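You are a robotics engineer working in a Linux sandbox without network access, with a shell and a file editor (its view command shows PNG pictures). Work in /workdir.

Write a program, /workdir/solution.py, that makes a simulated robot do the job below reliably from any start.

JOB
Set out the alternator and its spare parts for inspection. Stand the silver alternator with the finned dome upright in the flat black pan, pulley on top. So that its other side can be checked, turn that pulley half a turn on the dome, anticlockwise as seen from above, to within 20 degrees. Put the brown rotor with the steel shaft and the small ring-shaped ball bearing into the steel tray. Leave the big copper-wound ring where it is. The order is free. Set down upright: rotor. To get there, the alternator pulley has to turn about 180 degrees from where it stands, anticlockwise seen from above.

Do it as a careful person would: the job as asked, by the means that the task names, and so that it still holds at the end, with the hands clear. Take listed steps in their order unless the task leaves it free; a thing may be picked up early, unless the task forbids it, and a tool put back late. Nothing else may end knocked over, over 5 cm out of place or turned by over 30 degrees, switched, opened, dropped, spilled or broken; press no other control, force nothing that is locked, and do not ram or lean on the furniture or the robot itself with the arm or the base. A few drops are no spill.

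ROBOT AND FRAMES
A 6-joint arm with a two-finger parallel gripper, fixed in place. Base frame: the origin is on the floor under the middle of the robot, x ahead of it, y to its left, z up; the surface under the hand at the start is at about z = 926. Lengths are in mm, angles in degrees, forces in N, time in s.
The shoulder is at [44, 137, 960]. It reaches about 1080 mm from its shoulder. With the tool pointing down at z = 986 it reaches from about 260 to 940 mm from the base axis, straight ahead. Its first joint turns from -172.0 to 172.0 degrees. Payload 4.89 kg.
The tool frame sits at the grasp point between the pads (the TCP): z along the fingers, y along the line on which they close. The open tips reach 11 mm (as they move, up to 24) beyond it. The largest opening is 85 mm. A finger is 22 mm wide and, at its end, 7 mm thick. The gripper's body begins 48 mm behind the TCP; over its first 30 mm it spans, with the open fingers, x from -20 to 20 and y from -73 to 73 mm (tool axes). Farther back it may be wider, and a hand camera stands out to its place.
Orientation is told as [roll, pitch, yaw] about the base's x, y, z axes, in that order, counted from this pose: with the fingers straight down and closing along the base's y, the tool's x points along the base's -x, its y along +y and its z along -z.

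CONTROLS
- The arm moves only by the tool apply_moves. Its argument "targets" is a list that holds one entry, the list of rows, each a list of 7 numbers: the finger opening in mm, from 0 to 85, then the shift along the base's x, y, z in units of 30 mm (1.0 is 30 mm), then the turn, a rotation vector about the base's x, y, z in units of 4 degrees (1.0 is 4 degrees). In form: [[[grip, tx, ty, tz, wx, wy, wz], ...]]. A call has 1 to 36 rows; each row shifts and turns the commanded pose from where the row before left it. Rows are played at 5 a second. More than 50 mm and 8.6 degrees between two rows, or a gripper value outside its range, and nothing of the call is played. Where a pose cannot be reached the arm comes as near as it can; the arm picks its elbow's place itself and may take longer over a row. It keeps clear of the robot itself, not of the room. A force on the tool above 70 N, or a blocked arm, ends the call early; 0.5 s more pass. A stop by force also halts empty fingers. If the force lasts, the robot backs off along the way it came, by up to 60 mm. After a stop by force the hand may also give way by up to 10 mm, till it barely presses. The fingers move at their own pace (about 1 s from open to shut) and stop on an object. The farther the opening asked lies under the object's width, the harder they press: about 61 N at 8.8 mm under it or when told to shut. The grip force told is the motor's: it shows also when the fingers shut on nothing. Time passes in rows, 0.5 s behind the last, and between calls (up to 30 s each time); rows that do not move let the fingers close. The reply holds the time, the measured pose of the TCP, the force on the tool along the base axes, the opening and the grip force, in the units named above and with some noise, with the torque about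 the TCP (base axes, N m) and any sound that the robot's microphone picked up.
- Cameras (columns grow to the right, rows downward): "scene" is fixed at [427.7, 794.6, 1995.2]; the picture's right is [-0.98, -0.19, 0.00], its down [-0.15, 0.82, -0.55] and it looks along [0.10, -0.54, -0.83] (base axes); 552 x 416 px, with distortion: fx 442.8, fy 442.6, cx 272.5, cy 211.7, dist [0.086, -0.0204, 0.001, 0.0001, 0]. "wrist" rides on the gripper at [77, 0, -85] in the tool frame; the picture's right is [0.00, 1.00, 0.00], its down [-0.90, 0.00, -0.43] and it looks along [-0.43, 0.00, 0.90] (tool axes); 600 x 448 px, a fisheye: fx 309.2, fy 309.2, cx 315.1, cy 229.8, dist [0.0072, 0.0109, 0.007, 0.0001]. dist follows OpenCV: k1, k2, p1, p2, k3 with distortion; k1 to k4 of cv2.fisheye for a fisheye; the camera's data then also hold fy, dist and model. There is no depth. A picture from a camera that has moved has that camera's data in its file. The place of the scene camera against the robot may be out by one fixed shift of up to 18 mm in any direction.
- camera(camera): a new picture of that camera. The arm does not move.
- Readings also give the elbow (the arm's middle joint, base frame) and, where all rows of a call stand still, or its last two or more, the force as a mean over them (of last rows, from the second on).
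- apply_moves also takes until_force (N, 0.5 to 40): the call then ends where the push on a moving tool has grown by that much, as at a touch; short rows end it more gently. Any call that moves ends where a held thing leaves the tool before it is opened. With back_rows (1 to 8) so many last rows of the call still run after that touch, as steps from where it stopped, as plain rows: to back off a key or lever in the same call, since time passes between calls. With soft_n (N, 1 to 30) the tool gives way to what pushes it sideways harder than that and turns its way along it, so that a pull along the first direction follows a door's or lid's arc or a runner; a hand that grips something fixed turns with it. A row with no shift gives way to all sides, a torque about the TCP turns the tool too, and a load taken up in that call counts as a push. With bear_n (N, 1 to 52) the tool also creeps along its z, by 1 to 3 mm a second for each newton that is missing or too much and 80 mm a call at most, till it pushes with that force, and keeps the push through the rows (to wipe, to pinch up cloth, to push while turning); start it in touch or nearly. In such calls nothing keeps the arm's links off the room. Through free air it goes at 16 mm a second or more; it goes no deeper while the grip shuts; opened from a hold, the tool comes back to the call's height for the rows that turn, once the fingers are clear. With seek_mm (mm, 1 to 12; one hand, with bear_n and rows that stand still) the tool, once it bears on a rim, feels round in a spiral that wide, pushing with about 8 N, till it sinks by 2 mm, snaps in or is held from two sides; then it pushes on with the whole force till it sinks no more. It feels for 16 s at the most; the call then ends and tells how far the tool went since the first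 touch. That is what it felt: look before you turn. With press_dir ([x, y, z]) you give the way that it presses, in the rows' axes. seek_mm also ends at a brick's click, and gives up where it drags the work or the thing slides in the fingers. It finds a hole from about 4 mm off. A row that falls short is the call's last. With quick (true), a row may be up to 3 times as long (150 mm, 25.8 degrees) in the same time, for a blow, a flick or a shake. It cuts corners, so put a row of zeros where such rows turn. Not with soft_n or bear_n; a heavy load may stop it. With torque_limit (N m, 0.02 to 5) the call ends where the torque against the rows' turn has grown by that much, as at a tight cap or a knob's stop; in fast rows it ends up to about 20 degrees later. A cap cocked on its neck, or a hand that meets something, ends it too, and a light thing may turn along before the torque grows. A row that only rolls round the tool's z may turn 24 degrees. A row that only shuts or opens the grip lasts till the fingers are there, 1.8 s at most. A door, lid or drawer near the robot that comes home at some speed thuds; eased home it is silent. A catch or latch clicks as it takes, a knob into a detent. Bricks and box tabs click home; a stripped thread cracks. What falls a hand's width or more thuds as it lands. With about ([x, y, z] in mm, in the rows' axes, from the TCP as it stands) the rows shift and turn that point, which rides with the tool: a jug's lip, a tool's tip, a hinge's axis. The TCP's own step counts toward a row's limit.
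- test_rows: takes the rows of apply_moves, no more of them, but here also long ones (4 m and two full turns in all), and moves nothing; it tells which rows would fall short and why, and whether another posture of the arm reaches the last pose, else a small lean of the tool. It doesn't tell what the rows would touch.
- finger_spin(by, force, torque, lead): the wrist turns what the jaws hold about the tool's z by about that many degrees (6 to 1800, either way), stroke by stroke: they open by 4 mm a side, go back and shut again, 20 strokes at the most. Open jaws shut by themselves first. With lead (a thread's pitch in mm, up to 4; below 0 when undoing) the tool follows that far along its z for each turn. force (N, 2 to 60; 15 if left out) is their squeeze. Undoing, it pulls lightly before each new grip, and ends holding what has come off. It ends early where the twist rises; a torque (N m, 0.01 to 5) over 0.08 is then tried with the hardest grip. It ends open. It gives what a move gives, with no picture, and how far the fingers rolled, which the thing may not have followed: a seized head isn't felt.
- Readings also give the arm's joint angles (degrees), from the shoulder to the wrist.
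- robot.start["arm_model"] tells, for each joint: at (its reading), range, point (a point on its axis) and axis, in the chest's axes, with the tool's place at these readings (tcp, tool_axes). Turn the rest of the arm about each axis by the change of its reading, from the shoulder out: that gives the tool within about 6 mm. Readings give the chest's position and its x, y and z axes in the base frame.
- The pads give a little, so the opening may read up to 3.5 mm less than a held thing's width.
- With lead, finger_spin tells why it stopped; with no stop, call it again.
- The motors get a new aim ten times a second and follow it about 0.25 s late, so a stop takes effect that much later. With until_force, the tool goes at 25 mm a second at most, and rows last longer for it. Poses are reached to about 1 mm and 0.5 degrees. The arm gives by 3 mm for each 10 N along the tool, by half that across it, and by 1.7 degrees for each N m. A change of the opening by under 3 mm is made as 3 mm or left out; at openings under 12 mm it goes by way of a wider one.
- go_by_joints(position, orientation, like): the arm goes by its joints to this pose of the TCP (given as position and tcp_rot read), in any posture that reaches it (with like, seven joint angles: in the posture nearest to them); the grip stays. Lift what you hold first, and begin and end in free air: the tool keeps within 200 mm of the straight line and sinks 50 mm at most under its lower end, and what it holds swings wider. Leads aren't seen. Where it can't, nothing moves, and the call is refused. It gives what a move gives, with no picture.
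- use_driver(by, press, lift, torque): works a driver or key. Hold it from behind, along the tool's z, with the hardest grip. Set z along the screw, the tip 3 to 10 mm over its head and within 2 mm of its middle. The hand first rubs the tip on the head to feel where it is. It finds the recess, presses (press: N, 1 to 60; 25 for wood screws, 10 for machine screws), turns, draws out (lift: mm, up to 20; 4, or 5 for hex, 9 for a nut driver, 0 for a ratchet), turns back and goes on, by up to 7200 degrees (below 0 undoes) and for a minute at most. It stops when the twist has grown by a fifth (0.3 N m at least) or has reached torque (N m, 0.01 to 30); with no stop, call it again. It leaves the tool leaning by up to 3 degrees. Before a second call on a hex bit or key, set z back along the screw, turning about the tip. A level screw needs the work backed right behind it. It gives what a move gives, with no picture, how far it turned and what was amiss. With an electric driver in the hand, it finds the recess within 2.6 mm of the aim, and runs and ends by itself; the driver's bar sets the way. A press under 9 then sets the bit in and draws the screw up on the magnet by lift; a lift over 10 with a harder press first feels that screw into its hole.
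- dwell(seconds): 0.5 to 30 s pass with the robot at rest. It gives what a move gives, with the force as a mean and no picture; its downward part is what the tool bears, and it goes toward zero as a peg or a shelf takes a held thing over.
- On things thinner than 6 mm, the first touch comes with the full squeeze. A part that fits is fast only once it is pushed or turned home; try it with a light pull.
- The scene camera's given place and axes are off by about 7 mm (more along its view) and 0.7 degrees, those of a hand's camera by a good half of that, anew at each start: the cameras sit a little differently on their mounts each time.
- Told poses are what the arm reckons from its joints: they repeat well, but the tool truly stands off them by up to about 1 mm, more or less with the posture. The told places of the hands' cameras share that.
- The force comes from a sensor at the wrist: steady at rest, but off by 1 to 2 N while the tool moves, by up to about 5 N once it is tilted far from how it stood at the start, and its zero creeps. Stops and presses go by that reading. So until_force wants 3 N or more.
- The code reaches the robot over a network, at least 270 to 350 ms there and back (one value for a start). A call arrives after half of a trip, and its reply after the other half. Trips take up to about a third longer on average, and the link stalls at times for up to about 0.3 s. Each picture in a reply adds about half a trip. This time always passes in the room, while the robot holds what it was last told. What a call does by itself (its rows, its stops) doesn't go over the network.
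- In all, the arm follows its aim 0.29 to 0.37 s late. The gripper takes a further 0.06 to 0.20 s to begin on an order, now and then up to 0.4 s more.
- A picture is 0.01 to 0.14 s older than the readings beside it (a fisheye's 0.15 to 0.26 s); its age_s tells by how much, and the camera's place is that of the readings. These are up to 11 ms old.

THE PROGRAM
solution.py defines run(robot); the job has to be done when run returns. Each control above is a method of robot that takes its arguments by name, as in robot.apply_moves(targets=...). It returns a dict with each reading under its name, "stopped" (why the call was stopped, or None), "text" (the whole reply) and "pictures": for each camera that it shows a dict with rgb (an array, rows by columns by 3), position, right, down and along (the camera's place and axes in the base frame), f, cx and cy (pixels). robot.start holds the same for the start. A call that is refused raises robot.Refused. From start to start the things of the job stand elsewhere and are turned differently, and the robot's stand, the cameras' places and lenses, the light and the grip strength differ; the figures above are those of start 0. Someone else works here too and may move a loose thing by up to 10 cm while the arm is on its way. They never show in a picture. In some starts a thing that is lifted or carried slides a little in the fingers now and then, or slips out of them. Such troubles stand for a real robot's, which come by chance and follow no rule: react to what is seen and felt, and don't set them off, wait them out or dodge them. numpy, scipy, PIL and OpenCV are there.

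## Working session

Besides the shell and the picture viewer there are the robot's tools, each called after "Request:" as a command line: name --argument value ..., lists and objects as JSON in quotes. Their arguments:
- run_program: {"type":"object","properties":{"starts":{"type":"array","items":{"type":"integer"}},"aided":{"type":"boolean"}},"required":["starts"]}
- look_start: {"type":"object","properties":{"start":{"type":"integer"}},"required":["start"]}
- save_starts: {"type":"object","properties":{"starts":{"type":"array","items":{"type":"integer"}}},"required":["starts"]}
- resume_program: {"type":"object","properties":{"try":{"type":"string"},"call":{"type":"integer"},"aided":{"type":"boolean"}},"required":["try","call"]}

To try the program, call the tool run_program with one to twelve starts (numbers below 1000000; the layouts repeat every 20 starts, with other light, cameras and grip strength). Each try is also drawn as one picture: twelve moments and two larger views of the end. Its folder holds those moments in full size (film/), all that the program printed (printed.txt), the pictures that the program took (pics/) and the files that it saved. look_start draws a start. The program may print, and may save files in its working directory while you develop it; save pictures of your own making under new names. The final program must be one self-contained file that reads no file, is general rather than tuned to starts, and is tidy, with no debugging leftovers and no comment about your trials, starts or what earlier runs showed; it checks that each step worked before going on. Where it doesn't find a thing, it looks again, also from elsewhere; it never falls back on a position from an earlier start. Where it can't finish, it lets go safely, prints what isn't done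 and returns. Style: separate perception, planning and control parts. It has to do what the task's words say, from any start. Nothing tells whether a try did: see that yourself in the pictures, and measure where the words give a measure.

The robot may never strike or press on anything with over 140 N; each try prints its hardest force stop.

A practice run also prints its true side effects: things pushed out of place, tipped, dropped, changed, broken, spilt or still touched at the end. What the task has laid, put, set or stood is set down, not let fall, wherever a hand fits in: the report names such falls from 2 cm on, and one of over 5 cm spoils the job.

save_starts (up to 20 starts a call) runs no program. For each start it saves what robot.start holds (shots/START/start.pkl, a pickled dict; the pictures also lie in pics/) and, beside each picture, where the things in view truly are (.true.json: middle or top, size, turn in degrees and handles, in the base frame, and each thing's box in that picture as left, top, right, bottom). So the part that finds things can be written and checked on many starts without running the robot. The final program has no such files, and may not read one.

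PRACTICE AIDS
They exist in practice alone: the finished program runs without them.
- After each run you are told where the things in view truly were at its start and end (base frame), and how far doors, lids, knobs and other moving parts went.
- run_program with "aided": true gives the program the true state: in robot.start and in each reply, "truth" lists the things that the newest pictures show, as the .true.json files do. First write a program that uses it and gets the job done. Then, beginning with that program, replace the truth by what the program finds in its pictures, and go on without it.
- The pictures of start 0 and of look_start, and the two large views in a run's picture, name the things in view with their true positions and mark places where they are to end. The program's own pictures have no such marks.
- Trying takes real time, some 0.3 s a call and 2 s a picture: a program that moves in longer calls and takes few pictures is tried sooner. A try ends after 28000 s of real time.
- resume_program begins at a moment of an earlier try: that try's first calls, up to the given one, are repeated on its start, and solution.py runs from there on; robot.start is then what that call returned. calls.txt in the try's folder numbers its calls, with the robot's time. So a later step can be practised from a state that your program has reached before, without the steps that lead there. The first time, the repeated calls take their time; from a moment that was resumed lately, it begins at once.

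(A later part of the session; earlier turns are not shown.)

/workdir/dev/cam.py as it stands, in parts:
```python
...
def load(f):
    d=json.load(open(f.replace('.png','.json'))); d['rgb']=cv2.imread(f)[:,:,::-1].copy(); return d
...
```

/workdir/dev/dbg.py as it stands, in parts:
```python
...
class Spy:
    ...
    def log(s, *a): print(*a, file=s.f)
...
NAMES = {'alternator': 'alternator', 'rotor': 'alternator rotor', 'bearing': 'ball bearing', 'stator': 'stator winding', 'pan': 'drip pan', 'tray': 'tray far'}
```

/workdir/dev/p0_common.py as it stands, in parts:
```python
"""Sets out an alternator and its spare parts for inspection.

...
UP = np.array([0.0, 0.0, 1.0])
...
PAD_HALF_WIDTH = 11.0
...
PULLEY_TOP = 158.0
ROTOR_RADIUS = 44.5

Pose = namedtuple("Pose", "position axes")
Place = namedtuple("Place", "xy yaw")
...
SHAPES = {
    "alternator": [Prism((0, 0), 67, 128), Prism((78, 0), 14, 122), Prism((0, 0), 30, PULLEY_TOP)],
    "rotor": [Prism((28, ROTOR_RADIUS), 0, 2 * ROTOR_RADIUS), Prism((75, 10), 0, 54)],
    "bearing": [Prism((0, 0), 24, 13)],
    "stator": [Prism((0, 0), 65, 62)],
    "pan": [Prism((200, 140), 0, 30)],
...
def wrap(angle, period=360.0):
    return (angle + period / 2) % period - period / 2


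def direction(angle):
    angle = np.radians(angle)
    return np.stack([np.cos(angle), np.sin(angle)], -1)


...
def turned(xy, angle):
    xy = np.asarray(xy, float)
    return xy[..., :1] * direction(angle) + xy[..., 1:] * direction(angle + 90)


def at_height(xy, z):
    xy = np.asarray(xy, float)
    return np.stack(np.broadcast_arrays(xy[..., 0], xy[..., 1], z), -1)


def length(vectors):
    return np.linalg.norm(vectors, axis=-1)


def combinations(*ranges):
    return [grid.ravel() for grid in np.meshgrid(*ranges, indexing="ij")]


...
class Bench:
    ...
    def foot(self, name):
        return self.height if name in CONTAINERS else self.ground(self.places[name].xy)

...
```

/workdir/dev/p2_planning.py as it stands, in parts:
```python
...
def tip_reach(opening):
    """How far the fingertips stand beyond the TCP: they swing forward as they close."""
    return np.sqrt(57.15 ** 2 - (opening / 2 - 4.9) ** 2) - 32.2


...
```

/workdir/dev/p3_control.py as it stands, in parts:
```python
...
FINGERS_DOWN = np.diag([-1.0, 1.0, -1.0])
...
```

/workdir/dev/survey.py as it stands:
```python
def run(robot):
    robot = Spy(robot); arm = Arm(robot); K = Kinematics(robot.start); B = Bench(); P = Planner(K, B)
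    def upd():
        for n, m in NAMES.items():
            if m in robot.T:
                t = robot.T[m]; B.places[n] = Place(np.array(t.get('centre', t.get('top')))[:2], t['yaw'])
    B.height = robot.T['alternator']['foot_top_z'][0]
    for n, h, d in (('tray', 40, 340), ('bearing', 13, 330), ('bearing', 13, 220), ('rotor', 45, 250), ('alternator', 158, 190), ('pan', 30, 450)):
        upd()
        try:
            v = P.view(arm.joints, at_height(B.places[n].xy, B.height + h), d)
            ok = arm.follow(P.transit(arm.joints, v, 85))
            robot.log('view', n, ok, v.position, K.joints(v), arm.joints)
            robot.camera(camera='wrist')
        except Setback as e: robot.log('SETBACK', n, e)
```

View /tmp/a.png

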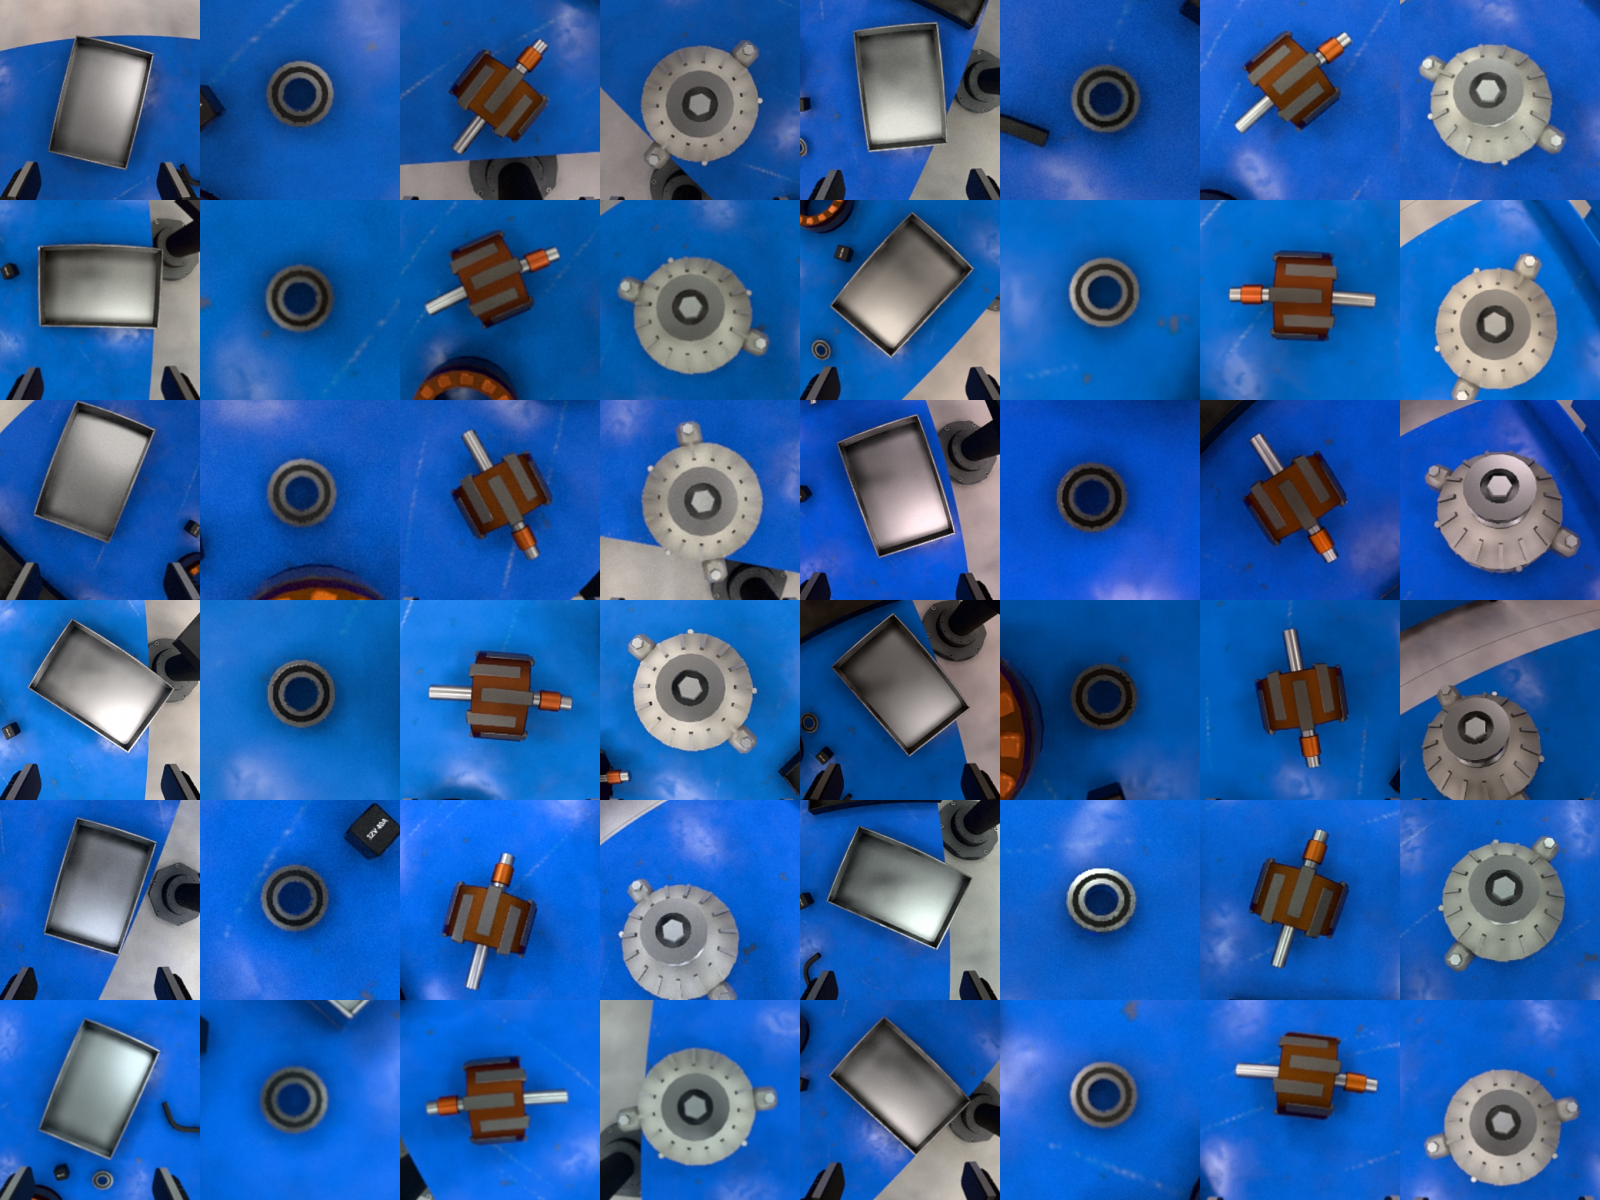

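```bash
cd /workdir; cat > dev/p1_perception.py <<'E'
# ======================================================================================
# Perception
# ======================================================================================

Sighting = namedtuple("Sighting", "place score")
# How a thing shows from afar: a ring of one material at some height, with paint around it.
Look = namedtuple("Look", "material height ring surround period")
LOOKS = {
    "stator": Look("copper", 60, (46, 62), (85, 110), 0),
    "pan": Look("dark", 15, (0, 130), (200, 290), 180),
    "tray": Look("steel", 40, (0, 72), (125, 175), 180),
    "alternator": Look("steel", 110, (0, 55), (85, 125), 180),
    "rotor": Look("copper", 45, (0, 32), (65, 95), 180),
    "bearing": Look("unpainted", 10, (14, 22), (29, 38), 0),
}


def ramp(value, low, high):
    return np.clip((value - low) / (high - low), 0, 1)


def circle(radius, count=32):
    return radius * direction(np.arange(count) * 360.0 / count)


def square_grid(half, step):
    ticks = np.arange(-round(half / step), round(half / step) + 1) * float(step)
    return np.stack(np.meshgrid(ticks, ticks), -1)


def ring_mean(plan, ring, step):
    radius = length(square_grid(ring[1] + step, step))
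    kernel = ramp(radius, ring[1] + step / 2, ring[1] - step / 2)
    if ring[0]:
        kernel *= ramp(radius, ring[0] - step / 2, ring[0] + step / 2)
    return cv2.filter2D(np.nan_to_num(plan), -1, kernel / kernel.sum(),
                        borderType=cv2.BORDER_CONSTANT)


def peaks(score, grid, spacing, count):
    """The points of the grid with the highest scores, at least `spacing` apart."""
    score, found = score.copy(), []
    while len(found) < count and score.max() > 0.01:
        found.append(grid[np.unravel_index(score.argmax(), score.shape)])
        score[length(grid - found[-1]) < spacing] = 0
    return found


class Picture:
    """A picture with its camera, split into layers that tell how much a pixel shows a material."""

    def __init__(self, data, shift=(0.0, 0.0, 0.0)):
        self.data = data
        self.position = np.array(data["position"], float) + shift
        self.axes = np.array([data["right"], data["down"], data["along"]], float)
        red, green, blue = cv2.split(cv2.GaussianBlur(np.float32(data["rgb"]), (0, 0), 0.7))
        painted = (blue > 2 * red) & (blue > 1.3 * green) & (blue > 90)
        level = float(np.median(blue[painted])) if painted.mean() > 0.02 else 200.0
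        paint = ramp((blue - red) / level, 0.12, 0.5)
        copper = ramp((red - blue) / (red + blue + 25), 0.2, 0.4)
        dark = ramp(np.maximum(red, blue) / level, 0.45, 0.25) * (1 - copper)
        self.layers = {"paint": paint, "unpainted": 1 - paint, "copper": copper, "dark": dark,
                       "steel": (1 - paint) * (1 - copper) * (1 - dark),
                       "red": red / level, "blue": blue / level}
        self.usable = np.ones(red.shape, np.uint8)

    def pixels(self, points):
        seen = (points - self.position) @ self.axes.T
        k = self.data["dist"]
        aside = length(seen[..., :2]) + 1e-9
        if self.data["model"] == "fisheye":
            angle = np.arctan2(aside, seen[..., 2])
            bent = angle * np.polyval([k[3], k[2], k[1], k[0], 1], angle ** 2)
            x, y = seen[..., 0] * bent / aside, seen[..., 1] * bent / aside
            outside = angle > 1.08
        else:
            outside = aside > 1.4 * seen[..., 2]
            a, b = np.moveaxis(seen[..., :2] / np.maximum(seen[..., 2:], 1), -1, 0)
            r2 = a * a + b * b
            gain = np.polyval([k[4], k[1], k[0], 1], r2)
            x = a * gain + 2 * k[2] * a * b + k[3] * (r2 + 2 * a * a)
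            y = b * gain + 2 * k[3] * a * b + k[2] * (r2 + 2 * b * b)
        data = self.data
        found = np.stack([data["f"] * x + data["cx"], data["fy"] * y + data["cy"]], -1)
        return np.where(outside[..., None], -10.0, found)

    def sample(self, layer, points):
        """A layer's values where these points appear; NaN where they cannot be seen."""
        where = np.float32(self.pixels(points)).reshape(-1, points.shape[-2], 2)
        image = np.where(self.usable, self.layers[layer], np.float32(np.nan))
        values = cv2.remap(image, where, None, cv2.INTER_LINEAR, borderValue=np.nan)
        return values.reshape(points.shape[:-1])

    def hide(self, points):
        """Leaves out the part of the picture that the hull of these points covers."""
        where = self.pixels(points).reshape(-1, 2)
        where = where[(where != -10.0).any(-1)]
        if len(where):
            cv2.fillConvexPoly(self.usable, cv2.convexHull(np.int32(np.round(where))), 0)

    def cast(self, points, z):
        """Where the lines of sight through these points meet the level z."""
        rays = points - self.position
        return self.position[:2] + rays[..., :2] * (z - self.position[2]) / rays[..., 2:]


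def convex_parts(name):
    """A thing's visible form as convex sets of points, from the middle of its foot."""
    def upright(outline, *heights):
        return np.vstack([at_height(outline, z) for z in heights])

    def lying(radius, *ends):
        return upright(circle(radius), *ends)[:, ::-1] + ROTOR_RADIUS * UP

    corners = np.array([[1, 1], [1, -1], [-1, -1], [-1, 1]])
    if name == "alternator":
        return [upright(circle(63), 0, 97), upright(circle(29), 128, PULLEY_TOP),
                np.vstack([upright(circle(65), 97), upright(circle(32), 128)]),
                upright(corners * (90, 12), 88, 114)]
    if name == "rotor":
        return [lying(43, -26, 26), lying(7.5, -75, 75)]
    if name == "rotor windings":
        return [lying(41, -25, 25), lying(9.5, -62, -40)]
    prism = SHAPES[name][0]
    if name == "tray":      # its outer walls mirror the bench, so only the opening stands out
        return [upright(corners * prism.half, prism.height)]
    return [upright(circle(prism.radius) if prism.radius else corners * prism.half, 0, prism.height)]


def placed_parts(name, place, foot):
    return [at_height(place.xy + turned(part[:, :2], place.yaw), foot + part[:, 2])
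            for part in convex_parts(name)]


def silhouette(picture, name, place, foot, level, count=64):
    """Points and outward normals along a thing's silhouette, cast onto a level."""
    hulls = []
    for part in placed_parts(name, place, foot):
        corners = cv2.convexHull(np.float32(picture.cast(part, level) - place.xy))[:, 0]
        edges = np.roll(corners, -1, 0) - corners
        hulls.append((corners, edges, edges[:, ::-1] * (1, -1) / length(edges)[:, None]))
    spacing = sum(length(edges).sum() for _, edges, _ in hulls) / count
    points, normals = [], []
    for corners, edges, outward in hulls:
        run = np.concatenate([[0], np.cumsum(length(edges))])
        index = np.interp(np.arange(spacing / 2, run[-1] - 1e-3, spacing), run, np.arange(len(run)))
        edge = index.astype(int)
        along = corners[edge] + (index - edge)[:, None] * edges[edge]
        free = np.all([((along[:, None] - c) * n).sum(-1).max(1) > -0.1 for c, _, n in hulls], 0)
        points.append(along[free])
        normals.append(outward[edge][free])
    return place.xy + np.vstack(points), np.vstack(normals)


def fit_outline(picture, cues, guess, foot, height, reach, swing):
    """Shifts and turns a thing's silhouette until it lies on the edge of its material.

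    `cues` pairs forms with layers. The score is the share of the outline that shows such an edge.
    """
    level, best = foot + height, Sighting(guess, 0.0)
    finest = 1.5 * length(picture.position - at_height(guess.xy, level)) / picture.data["f"]
    turn_step = min(15.0, swing / 2)
    while reach > 0.6 * finest:
        step, centre = reach / 5, best.place
        shifts = square_grid(reach, step).reshape(-1, 1, 2)
        turns = np.arange(-swing, swing + 1e-6, turn_step) if swing else [0.0]
        options = []
        for yaw in centre.yaw + np.array(turns):
            score = 0.0
            for form, layer in cues:
                points, normals = silhouette(picture, form, Place(centre.xy, yaw), foot, level)
                across = np.array([-1, 1])[:, None, None, None] * max(step, finest) * normals
                inner, outer = picture.sample(layer, at_height(points + shifts + across, level))
                score = score + np.nan_to_num(inner - outer).mean(-1)
            options.append(Sighting(Place(centre.xy + shifts[score.argmax(), 0], yaw), score.max()))
        best = max(options, key=lambda option: option.score)
        reach, swing, turn_step = reach / 2.2, turn_step, turn_step / 2
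    return best


def spot_candidates(picture, name, bench_height, centre, reach, count=5):
    """Rough places where a thing may stand on the painted bench, the likeliest first."""
    look = LOOKS[name]
    step = look.ring[1] / 8
    grid = centre + square_grid(reach + look.surround[1], step)
    plane = at_height(grid, bench_height + look.height)
    paint = picture.sample("paint", plane)
    material = ring_mean(picture.sample(look.material, plane), look.ring, step)
    if name == "bearing":
        material *= 0.4 + ring_mean(paint, (0, 7), step)
    likely = material ** 2 * ring_mean(paint, look.surround, step) * (length(grid - centre) < reach)
    found = []
    for xy in peaks(likely, grid, look.ring[1], count):
        place, score = fit_outline(picture, [(name, "unpainted")], Place(xy, 0.0), bench_height,
                                   look.height, 0.6 * look.ring[1], look.period / 2)
        nearest = np.unravel_index(length(grid - place.xy).argmin(), material.shape)
        found.append(Sighting(place, score * material[nearest]))
    return sorted(found, key=lambda sighting: -sighting.score)


def find_dark_ring(picture, rings, level, centre, reach):
    """The best match for a dark ring between two brighter ones, given as ranges of radii."""
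    def contrast(around, half, step):
        grid = around + square_grid(half + rings[2][1], step)
        plan = np.log(picture.sample("red", at_height(grid, level)) + 0.1)
        inner, middle, outer = (ring_mean(plan, ring, step) for ring in rings)
        whole = ring_mean(np.float32(np.isnan(plan)), (0, rings[2][1]), step) < 0.01
        return (np.minimum(inner, outer) - middle) * whole * (length(grid - around) < half), grid

    best = Sighting(Place(centre, 0.0), 0.0)
    for rough in peaks(*contrast(centre, reach, 1.0), 15, 6):
        for xy in peaks(*contrast(rough, 2.0, 0.25), 15, 1):
            spokes = np.array([at_height(xy + circle(np.mean(ring)), level) for ring in rings])
            inner, middle, outer = np.log(picture.sample("red", spokes) + 0.1)
            score = np.mean(np.minimum(inner, outer) - middle > 0.08)
            if score > best.score:
                best = Sighting(Place(xy, 0.0), score)
    return best


def measure_bearing(picture, centre, foot, reach):
    found = find_dark_ring(picture, ((12.5, 14.5), (16.5, 19), (21, 23)), foot + 13, centre, reach)
    return found.place if found.score > 0.6 else None


def measure_alternator(picture, centre, foot, reach):
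    """Its axis, from the recess around the pulley's nut, and its yaw, from the two ears."""
    found = find_dark_ring(picture, ((0, 8), (10.5, 14), (17, 26)), foot + PULLEY_TOP, centre, reach)
    xy = found.place.xy
    dome = picture.sample("steel", at_height(xy + circle(55), foot + 106))
    if found.score < 0.6 or np.nan_to_num(dome).mean() < 0.7:
        return None
    yaws = np.arange(360.0)
    along, across = combinations(np.arange(73, 87, 2.0), np.arange(-3, 4, 1.5))

    def strip(offset):
        points = turned(np.stack([along, across + offset], -1), yaws[:, None])
        return picture.sample("red", at_height(xy + points, foot + 106)).mean(-1)

    ear = np.nan_to_num(np.minimum(strip(8) - strip(18), strip(-8) - strip(-18))).clip(0)
    both = ndimage.gaussian_filter1d(ear[:180] + ear[180:], 2, mode="wrap")
    return Place(xy, yaws[both.argmax()])


def measure_nut(picture, place, foot):
    """The angle of the pulley's hexagon nut against the ears, which repeats every 60 degrees."""
    angles = np.arange(0, 360, 3.0)
    spokes = np.arange(8.0, 10.6, 0.5)[:, None, None] * direction(place.yaw + angles)
    shade = np.nan_to_num(picture.sample("red", at_height(place.xy + spokes, foot + PULLEY_TOP)))
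    return np.degrees(np.angle(shade.mean(0) @ np.exp(6j * np.radians(angles)))) / 6


def measure_rotor(picture, centre, foot, reach):
    step = 3.0
    grid = centre + square_grid(reach + 90, step)
    copper = picture.sample("copper", at_height(grid, foot + ROTOR_RADIUS))
    likely = (ring_mean(copper, (0, 40), step) - ring_mean(copper, (65, 85), step))
    cues = [("rotor windings", "copper"), ("rotor", "unpainted")]
    found = [fit_outline(picture, cues, Place(xy, 0.0), foot, ROTOR_RADIUS, 20, 180)
             for xy in peaks(likely * (length(grid - centre) < reach), grid, 60, 2)]
    best = max(found, key=lambda sighting: sighting.score, default=None)
    return best.place if best and best.score > 0.35 else None


def measure(picture, name, centre, foot, reach):
    """A thing's exact place from a close picture, or None if it is not within reach of centre."""
    close_up = {"bearing": measure_bearing, "rotor": measure_rotor, "alternator": measure_alternator}
    if name in close_up:
        return close_up[name](picture, centre, foot, reach)
    found = spot_candidates(picture, name, foot, centre, reach, count=3)
    return found[0].place if found and found[0].score > 0.2 else None


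def measure_mount(data, pose, opening):
    """How far the hand camera sits from its told place (tool frame), from the open fingertips."""
    half, tip, edge = opening / 2, tip_reach(opening), PAD_HALF_WIDTH
    edges = [((-edge, half, tip - 16), (-edge, half, tip - 2), (-1, -1, 0)),
             ((2 - edge, half, tip), (edge - 2, half, tip), (0, -1, 1)),
             ((edge, half + 1, tip), (edge, half + 6, tip), (1, 0, 1)),
             ((edge, half + 7.5, tip - 2), (edge, half + 7.5, tip - 14), (1, 1, 0))]
    points = np.vstack([np.linspace(a, b, 10) for a, b, _ in edges])
    outward = 0.5 * np.repeat([normal for _, _, normal in edges], 10, 0)
    pairs = np.array([points + outward, points - outward])
    pairs = np.concatenate([pairs, pairs * (1, -1, 1)], 1)
    picture, shift = Picture(data), np.zeros(3)
    for step, count in ((1.0, 10), (0.25, 6)):
        ticks = step * np.arange(-count, count + 1)
        shifts = shift + np.stack(combinations(ticks, ticks, ticks), -1)
        tried = pose.position + (pairs[:, None] - shifts[:, None]) @ pose.axes.T
        outer, inner = picture.sample("blue", tried)
        score = np.nan_to_num(outer - inner).mean(-1)
        shift = shifts[score.argmax()]
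    return shift if score.max() > 0.2 else None


E
cat > dev/build.sh <<'E'
#!/bin/bash
# usage: build.sh out [addons...]
cd /workdir; out=$1; shift
cat dev/p0_common.py dev/p1_perception.py dev/p2_planning.py dev/p3_control.py $(ls dev/p4_job.py 2>/dev/null) "$@" > $out
E
chmod +x dev/build.sh; dev/build.sh dev/lib.py dev/dbg.py
cat > dev/t_scene.py <<'E'
import sys; sys.path.insert(0,'/workdir/dev')
from lib import *
import os
res={n:[] for n in LOOKS}
for s in sorted(map(int,os.listdir('shots'))):
    d=pickle.load(open(f'shots/{s}/start.pkl','rb')); pic=Picture(d['pictures']['scene'])
    T={t['name']:t for t in json.load(open(f'shots/{s}/pics/000_scene.true.json'))['things'][::-1]}
    t0=time.time()
    for n in LOOKS:
        c=spot_candidates(pic,n,926,np.array([60.,0]),1250)
        if not c: print(s,n,'none'); continue
        for part in placed_parts(n,c[0].place,926): pic.hide(part)
        t=T.get(NAMES[n]); e=length(c[0].place.xy-np.array(t.get('centre',t.get('top')))[:2]) if t else 0
        ey=abs(wrap(c[0].place.yaw-t['yaw'],180)) if t and LOOKS[n].period else 0
        sec=max([x.score for x in c if length(x.place.xy-c[0].place.xy)>60]+[0])
        res[n].append((e,ey,c[0].score,sec))
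        if e>60 or sec>0.7*c[0].score: print(s,n,round(e),round(ey),[(x.place.xy,round(x.score,2)) for x in c[:3]])
print(time.time()-t0)
np.set_printoptions(precision=2)
for n,r in res.items(): print(n,'min',np.min(r,0),'med',np.median(r,0),'max',np.max(r,0))
E
python3 dev/t_scene.py
```

```text
1 tray 51 0 [(array([ 545.4, -161.8]), np.float32(0.35)), (array([ 806. , -970.7]), np.float32(0.26)), (array([  757.9, -1016.9]), np.float32(0.25))]
1 rotor 965 2 [(array([819.6, 287.9]), np.float32(0.19)), (array([796.1, 263.6]), np.float32(0.16)), (array([794.7, 263.5]), np.float32(0.16))]
1 bearing 211 0 [(array([ 634.4, -317.4]), np.float32(0.13)), (array([ 910.9, -126.8]), np.float32(0.09)), (array([ 752.8, -549.9]), np.float32(0.09))]
2 alternator 640 32 [(array([-222.5,  395.6]), np.float32(0.52)), (array([-181. ,  359.3]), np.float32(0.47)), (array([-146.1,  329.3]), np.float32(0.42))]
4 tray 1055 21 [(array([-434.9, -853.4]), np.float32(0.32)), (array([ -616.1, -1022.1]), np.float32(0.32)), (array([ 462.2, -336.1]), np.float32(0.31))]
5 tray 37 1 [(array([ 845.6, -400.6]), np.float32(0.34)), (array([1176.1, -259.2]), np.float32(0.27)), (array([526.7, 282.7]), np.float32(0.15))]
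5 bearing 727 0 [(array([236.7, 231.8]), np.float32(0.07)), (array([236.2, 232. ]), np.float32(0.07)), (array([ 781.8, -606. ]), np.float32(0.07))]
6 bearing 93 0 [(array([ 807.7, -193.5]), np.float32(0.12)), (array([ 818.6, -204.4]), np.float32(0.11)), (array([ 875.2, -110. ]), np.float32(0.1))]
8 alternator 1017 27 [(array([-467.5,  196.4]), np.float32(0.46)), (array([-420.1,  190. ]), np.float32(0.4)), (array([-250. ,  162.6]), np.float32(0.35))]
9 tray 728 3 [(array([ -49.6, -574.1]), np.float32(0.36)), (array([ 603.9, -171.5]), np.float32(0.3)), (array([ -34.2, -921.4]), np.float32(0.17))]
9 rotor 2163 54 [(array([-368.2, 1172. ]), np.float32(0.18)), (array([-367.3, 1167.9]), np.float32(0.18)), (array([766. , 141.2]), np.float32(0.17))]
9 bearing 54 0 [(array([ 679.8, -384.1]), np.float32(0.19)), (array([ 773.6, -225.3]), np.float32(0.16)), (array([1028.3, -113.4]), np.float32(0.07))]
10 bearing 161 0 [(array([721.1,  30. ]), np.float32(0.14)), (array([ 436.8, -745.2]), np.float32(0.05)), (array([ 530.5, -753.4]), np.float32(0.03))]
11 tray 28 1 [(array([ 499.2, -264.2]), np.float32(0.37)), (array([478.6, -10.2]), np.float32(0.29)), (array([1063.9, -747.5]), np.float32(0.26))]
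12 tray 18 1 [(array([ 574.9, -145.1]), np.float32(0.32)), (array([664.9, 148.8]), np.float32(0.28)), (array([665.1, 149.3]), np.float32(0.28))]
14 tray 356 60 [(array([772.9, 249.9]), np.float32(0.3)), (array([ 995.7, -853.4]), np.float32(0.29)), (array([683.2, -84.9]), np.float32(0.23))]
14 bearing 282 0 [(array([ 978. , -117.4]), np.float32(0.11)), (array([ 679.4, -188.4]), np.float32(0.07)), (array([ 679.3, -188.7]), np.float32(0.07))]
18 tray 16 1 [(array([695.3, -25.8]), np.float32(0.39)), (array([770.7, 309.3]), np.float32(0.3)), (array([1013.1, -701.9]), np.float32(0.29))]
18 alternator 27 53 [(array([ 672.2, -815.2]), np.float32(0.36)), (array([688.6, 214.8]), np.float32(0.26)), (array([ 913.9, -696.2]), np.float32(0.09))]
18 bearing 241 0 [(array([ 787.2, -242.9]), np.float32(0.13)), (array([ 795.7, -255.1]), np.float32(0.11)), (array([  568.7, -1025.7]), np.float32(0.04))]
19 pan 12 1 [(array([ 312.3, -516.6]), np.float32(0.38)), (array([ 312.8, -515.3]), np.float32(0.37)), (array([ 230.8, -532.6]), np.float32(0.29))]
20 alternator 889 35 [(array([-414.2,  -20.6]), np.float32(0.46)), (array([-349.3,   -3.5]), np.float32(0.36)), (array([-190.8,   37.1]), np.float32(0.36))]
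21 tray 24 1 [(array([ 557.5, -186.7]), np.float32(0.36)), (array([ 927.9, -905.2]), np.float32(0.3)), (array([ 918. , -913.9]), np.float32(0.29))]
25 tray 40 0 [(array([ 833. , -414.7]), np.float32(0.41)), (array([ 248.4, -381.9]), np.float32(0.3)), (array([ 249.7, -362.9]), np.float32(0.3))]
27 bearing 17 0 [(array([949.5, 230.6]), np.float32(0.16)), (array([ -47.2, -653. ]), np.float32(0.11)), (array([870.8,  26.2]), np.float32(0.09))]
29 pan 43 1 [(array([ 333.3, -449.5]), np.float32(0.34)), (array([ 333. , -449.3]), np.float32(0.33)), (array([ 248.7, -446.6]), np.float32(0.25))]
29 tray 635 1 [(array([920. , 327.9]), np.float32(0.28)), (array([ -42.2, -554.7]), np.float32(0.26)), (array([ 622.8, -154. ]), np.float32(0.22))]
29 bearing 668 0 [(array([1152.7,   10.7]), np.float32(0.16)), (array([1050.3,  -97. ]), np.float32(0.1)), (array([ -87.5, -635.3]), np.float32(0.08))]
31 bearing 42 0 [(array([ 933.1, -221.4]), np.float32(0.28)), (array([840.9,  27.5]), np.float32(0.25)), (array([826.9,  -5.6]), np.float32(0.17))]
33 tray 16 1 [(array([ 660.4, -132. ]), np.float32(0.44)), (array([-286.1, -853.5]), np.float32(0.33)), (array([-383.3, -944.7]), np.float32(0.24))]
35 tray 1109 79 [(array([-584.9, -372.7]), np.float32(0.35)), (array([ 526. , -371.9]), np.float32(0.35)), (array([-311.3, -339.4]), np.float32(0.29))]
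37 tray 29 2 [(array([ 578.1, -275.7]), np.float32(0.34)), (array([ 578.5, -275.9]), np.float32(0.33)), (array([ 269.6, -277.2]), np.float32(0.29))]
41 pan 23 1 [(array([ 251. , -531.3]), np.float32(0.48)), (array([ 250.5, -531.8]), np.float32(0.47)), (array([ 251. , -531.6]), np.float32(0.47))]
41 rotor 32 2 [(array([ 735.7, -672.5]), np.float32(0.24)), (array([998.4, 334.1]), np.float32(0.18)), (array([997.7, 332.9]), np.float32(0.17))]
42 bearing 1089 0 [(array([-487.3, -321.1]), np.float32(0.15)), (array([-462.4, -307.3]), np.float32(0.15)), (array([  249.2, -1179.7]), np.float32(0.15))]
44 tray 8 1 [(array([ 489.4, -331.2]), np.float32(0.49)), (array([-530.5, -967.1]), np.float32(0.35)), (array([-305.2, -820.3]), np.float32(0.31))]
47 bearing 773 0 [(array([1090. , -541.2]), np.float32(0.18)), (array([1082.5, -604. ]), np.float32(0.11)), (array([ 200.5, -711.9]), np.float32(0.07))]
48 bearing 20 0 [(array([ 402.6, -189.3]), np.float32(0.16)), (array([ 691. , -159.4]), np.float32(0.14)), (array([ 710.5, -155.1]), np.float32(0.14))]
50 tray 897 88 [(array([ 609.4, -808.6]), np.float32(0.28)), (array([ 741.5, -819. ]), np.float32(0.28)), (array([ 590.7, -806.8]), np.float32(0.27))]
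50 bearing 18 0 [(array([850.6, 112.4]), np.float32(0.17)), (array([706.1,  28.1]), np.float32(0.14)), (array([ 359.1, -925. ]), np.float32(0.01))]
52 tray 43 1 [(array([591.3, -91.5]), np.float32(0.49)), (array([1036.8, -730.4]), np.float32(0.41)), (array([ 999.4, -773.4]), np.float32(0.41))]
54 pan 6 1 [(array([ 431.2, -385.7]), np.float32(0.3)), (array([ 431.6, -385.8]), np.float32(0.29)), (array([ 353.4, -377.2]), np.float32(0.27))]
54 bearing 17 0 [(array([1071.9, -371.6]), np.float32(0.19)), (array([1073.4,  -31.6]), np.float32(0.14)), (array([ 972.9, -135.1]), np.float32(0.06))]
55 tray 28 0 [(array([ 525.6, -412.8]), np.float32(0.37)), (array([-255.3, -453.2]), np.float32(0.32)), (array([-207.2, -521.8]), np.float32(0.25))]
57 rotor 17 2 [(array([ 757.8, -715.2]), np.float32(0.18)), (array([965.4, 252. ]), np.float32(0.13)), (array([965. , 251.9]), np.float32(0.13))]
59 pan 8 0 [(array([ 297.8, -507.2]), np.float32(0.43)), (array([ 298.5, -506.1]), np.float32(0.41)), (array([ 215.9, -520.6]), np.float32(0.32))]
1.5558688640594482
stator min [0.   0.   0.33 0.  ] med [0.   0.   0.71 0.03] max [36.2   0.    0.87  0.14]
pan min [3.36 0.06 0.3  0.  ] med [13.24  0.38  0.55  0.3 ] max [43.15  1.25  0.9   0.46]
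tray min [2.61 0.   0.28 0.19] med [15.87  0.62  0.54  0.3 ] max [1108.98   88.25    0.92    0.52]
alternator min [1.31 0.38 0.36 0.06] med [20.25  3.56  0.59  0.21] max [1016.64   85.      0.83    0.42]
rotor min [2.41 0.   0.13 0.  ] med [14.68  1.    0.29  0.  ] max [2162.68   54.      0.7     0.23]
bearing min [3.02 0.   0.07 0.04] med [20.69  0.    0.36  0.11] max [1089.31    0.      1.1     0.32]
```

```bash
cd /workdir; cat > dev/t_wrist.py <<'E'
import sys; sys.path.insert(0,'/workdir/dev')
from lib import *
import glob
def load(f):
    d=pickle.load(open(f,'rb')); d['pic']['rgb']=cv2.imread(f.replace('.pkl','.png'))[:,:,::-1].copy()
    d['pose']=Pose(np.array(d['last']['position']),Rotation.from_euler('xyz',d['last']['tcp_rot'],degrees=True).as_matrix()@FINGERS_DOWN); return d
if __name__=='__main__':
  for r in sorted(glob.glob('runs/005*')):
    D=[load(f) for f in sorted(glob.glob(r+'/v*wrist.pkl'))]
    ms=[measure_mount(d['pic'],d['pose'],d['last']['width']) for d in D]
    print('   told',[d['pose'].axes.T@(d['pic']['position']-d['pose'].position) for d in D[:3]]) if r.endswith('100') else 0
    M=np.array([m for m in ms if m is not None]); m=np.median(M,0); out=[r[-3:],len(M),m,M.std(0)]
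    for d,n in zip(D[1:],['tray','bearing','bearing','rotor','alternator','pan']):
        t=d['truth'][NAMES[n]]; xy=np.array(t.get('centre',t.get('top')))[:2]; z=d['truth']['alternator']['foot_top_z'][0]
        pic=Picture(d['pic'],d['pose'].axes@m); p=measure(pic,n,xy+20,z,160)
        if p is None: out+=[n[:3],None]; continue
        out+=[n[:3],(d['pose'].axes.T@at_height(p.xy-xy,0))[:2]]+([round(wrap(p.yaw-t['yaw'],180),1)] if n!='bearing' else [])
        if n=='alternator': out+=['nut',round(measure_nut(pic,p,z)%60)]
    print(*out)
E
python3 dev/t_wrist.py
```

```text
   told [array([ 75.1,  -0.8, -84. ]), array([ 75.3,  -1. , -83.9]), array([ 75.7,  -1.4, -83.9])]
100 7 [ 1.8  1.8 -5.8] [3.4 1.4 7. ] tra [ 1.3 -0.7] -0.1 bea [ 2.2 -1.7] bea [ 1.1 -1. ] rot [-0.  0.] -0.4 alt [0.7 0.4] 0.0 nut 31 pan [ 2.3 -2.4] -0.5
101 7 [ 5.  -0.8 -2. ] [2.8 1.7 3.4] tra [ 3.4 -1.9] 1.4 bea [ 3.4 -2.9] bea [ 1.8 -2.2] rot [ 2.3 -2.4] 1.1 alt [ 2.  -1.9] 1.0 nut 29 pan [ 5.  -0.8] 0.8
102 6 [ 1.4 -0.5 -2. ] [2.8 1.6 2.7] tra [ 2.7 -0.6] -0.9 bea [ 2.4 -1.1] bea [ 2.3 -0.3] rot [1.9 0.3] -0.5 alt [2.6 1. ] 0.0 nut 30 pan [ 3.  -0.7] -0.2
103 7 [ 1.   0.5 -0.8] [1.8 0.9 1.7] tra [0.1 2.1] -0.4 bea [1.1 1.2] bea [1.  0.2] rot [0.7 0.2] -0.6 alt [0.  0.2] 0.0 nut 30 pan [1.3 3.6] -0.3
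104 7 [ 4.8  4.5 -2.5] [2.5 1.3 2.4] tra [1.1 0.4] 1.1 bea [ 1.9 -0.1] bea [ 1.3 -0. ] rot [ 0.2 -0.1] 0.7 alt [ 0.4 -0.8] 1.0 nut 30 pan [1.7 1.5] 0.2
105 7 [ 4.8  6.  -2. ] [2.8 1.1 2.4] tra [-1.7  1. ] -0.4 bea [-0.3  0.2] bea [0.4 0.4] rot [-0.   1.6] -0.3 alt [0.2 0.5] -1.0 nut 30 pan [0.8 0.7] -0.8
106 7 [ 2.8 -2.8  2.2] [2.9 1.4 2.8] tra [ 0.5 -1.4] -0.1 bea [ 1.5 -1.3] bea [ 0.9 -0.6] rot [ 0.3 -0.8] 0.0 alt [-0.5  0.2] 0.0 nut 29 pan [ 1.1 -1.9] 0.1
107 7 [ 0.  -0.8  4.5] [2.5 1.6 2.4] tra [-0.1  1.3] -1.2 bea [ 1.7 -0.6] bea [ 1.2 -0.4] rot [1.4 0.4] -0.8 alt [ 0.3 -0.1] -1.0 nut 31 pan [1.2 0.4] -0.1
110 7 [2.  6.2 8. ] [2.2 1.4 2.6] tra [1.1 0.2] 1.1 bea [1.3 0.2] bea [1.  0.2] rot [ 1.3 -0.2] -0.4 alt [0.3 0.1] 0.0 nut 28 pan [-0.3  2. ] 0.3
112 7 [ 3.2 -0.5 -3.2] [2.  1.3 2.7] tra [1.9 2.1] 0.3 bea [0.9 1.5] bea [0.9 1.2] rot [1.  0.9] 0.9 alt [ 0.8 -0.7] 0.0 nut 29 pan [1.3 1.2] 0.2
114 7 [3. 2. 3.] [2.5 1.2 2.2] tra [-0.9  0.2] 0.0 bea [ 0.2 -0.1] bea [0.1 0.2] rot [-0.1 -0.2] -1.1 alt [-0.8 -1. ] 0.0 nut 30 pan [-2.4 -0. ] 0.1
117 7 [ 1.8 -1.  -4.5] [2.4 0.7 5.8] tra [-1.1 -0. ] 0.6 bea [ 0.6 -0.6] bea [ 0.2 -0.3] rot [ 1.5 -1. ] 0.1 alt [ 0.1 -0.2] 0.0 nut 31 pan [-1.6 -0.8] 0.5
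```

```bash
cd /workdir; cat > /tmp/a.py <<'E'
import sys; sys.path.insert(0,'/workdir/dev')
from t_wrist import *
rows=[]
for r in ['100','101','117']:
    D=[load(f) for f in sorted(glob.glob(f'runs/005_start{r}/v*wrist.pkl'))]
    ms=[measure_mount(d['pic'],d['pose'],d['last']['width']) for d in D]; print(ms,[d['last']['width'] for d in D])
    row=[]
    for i in (0,3):
        d=D[i]; pic=Picture(d['pic'],d['pose'].axes@ms[i]); h=d['last']['width']/2; t=tip_reach(2*h)
        im=cv2.resize((255*(d['pic']['rgb'][:,:,::-1]/255)**0.6).astype(np.uint8),None,fx=5,fy=5,interpolation=cv2.INTER_CUBIC)
        for sg in (1,-1):
            P=np.array([(-11,h,t-16),(-11,h,t),(11,h,t),(11,h+7.5,t),(11,h+7.5,t-14)])*(1,sg,1)
            q=pic.pixels(d['pose'].position+P@d['pose'].axes.T)*5+2
            cv2.polylines(im,[np.int32(q)],False,(0,255,0),1)
            c=np.int32(q.mean(0)); row.append(im[c[1]-120:c[1]+180,c[0]-150:c[0]+150])
    rows.append(np.hstack(row))
cv2.imwrite('/tmp/a.png',np.vstack(rows))
E
python3 /tmp/a.py
```

```text
[array([-1. ,  1.8, 10.5]), array([ 1.5,  2. , -5.5]), array([  7.2,   0. , -11. ]), array([  7.8,  -0.2, -11. ]), array([  7.8,   4.2, -11. ]), array([ 1.5,  1.8, -5.8]), array([ 1.8,  2.5, -5.2])] [85.2, 85.2, 85.2, 85.2, 85.2, 85.2, 85.2]
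[array([ 8.8, -3.2, -7.2]), array([ 3.2, -0.8,  0. ]), array([ 3. , -1. ,  0.8]), array([ 3.2, -0.2, -2. ]), array([ 9.2, -3.2, -8. ]), array([ 5.,  0., -2.]), array([ 9.2,  1.8, -6.8])] [85.1, 85.1, 85.1, 85.1, 85.1, 85.1, 85.1]
[array([-1.2, -1. , 10.5]), array([ 1.8, -1.2, -3.8]), array([ 0.8, -1.2, -4.5]), array([ 7. ,  0.8, -9.5]), array([ 0.8, -1.5, -4.5]), array([ 3. , -0.8, -5.2]), array([ 2.2, -1. , -4.2])] [85.1, 85.1, 85.1, 85.1, 85.1, 85.1, 85.1]
```

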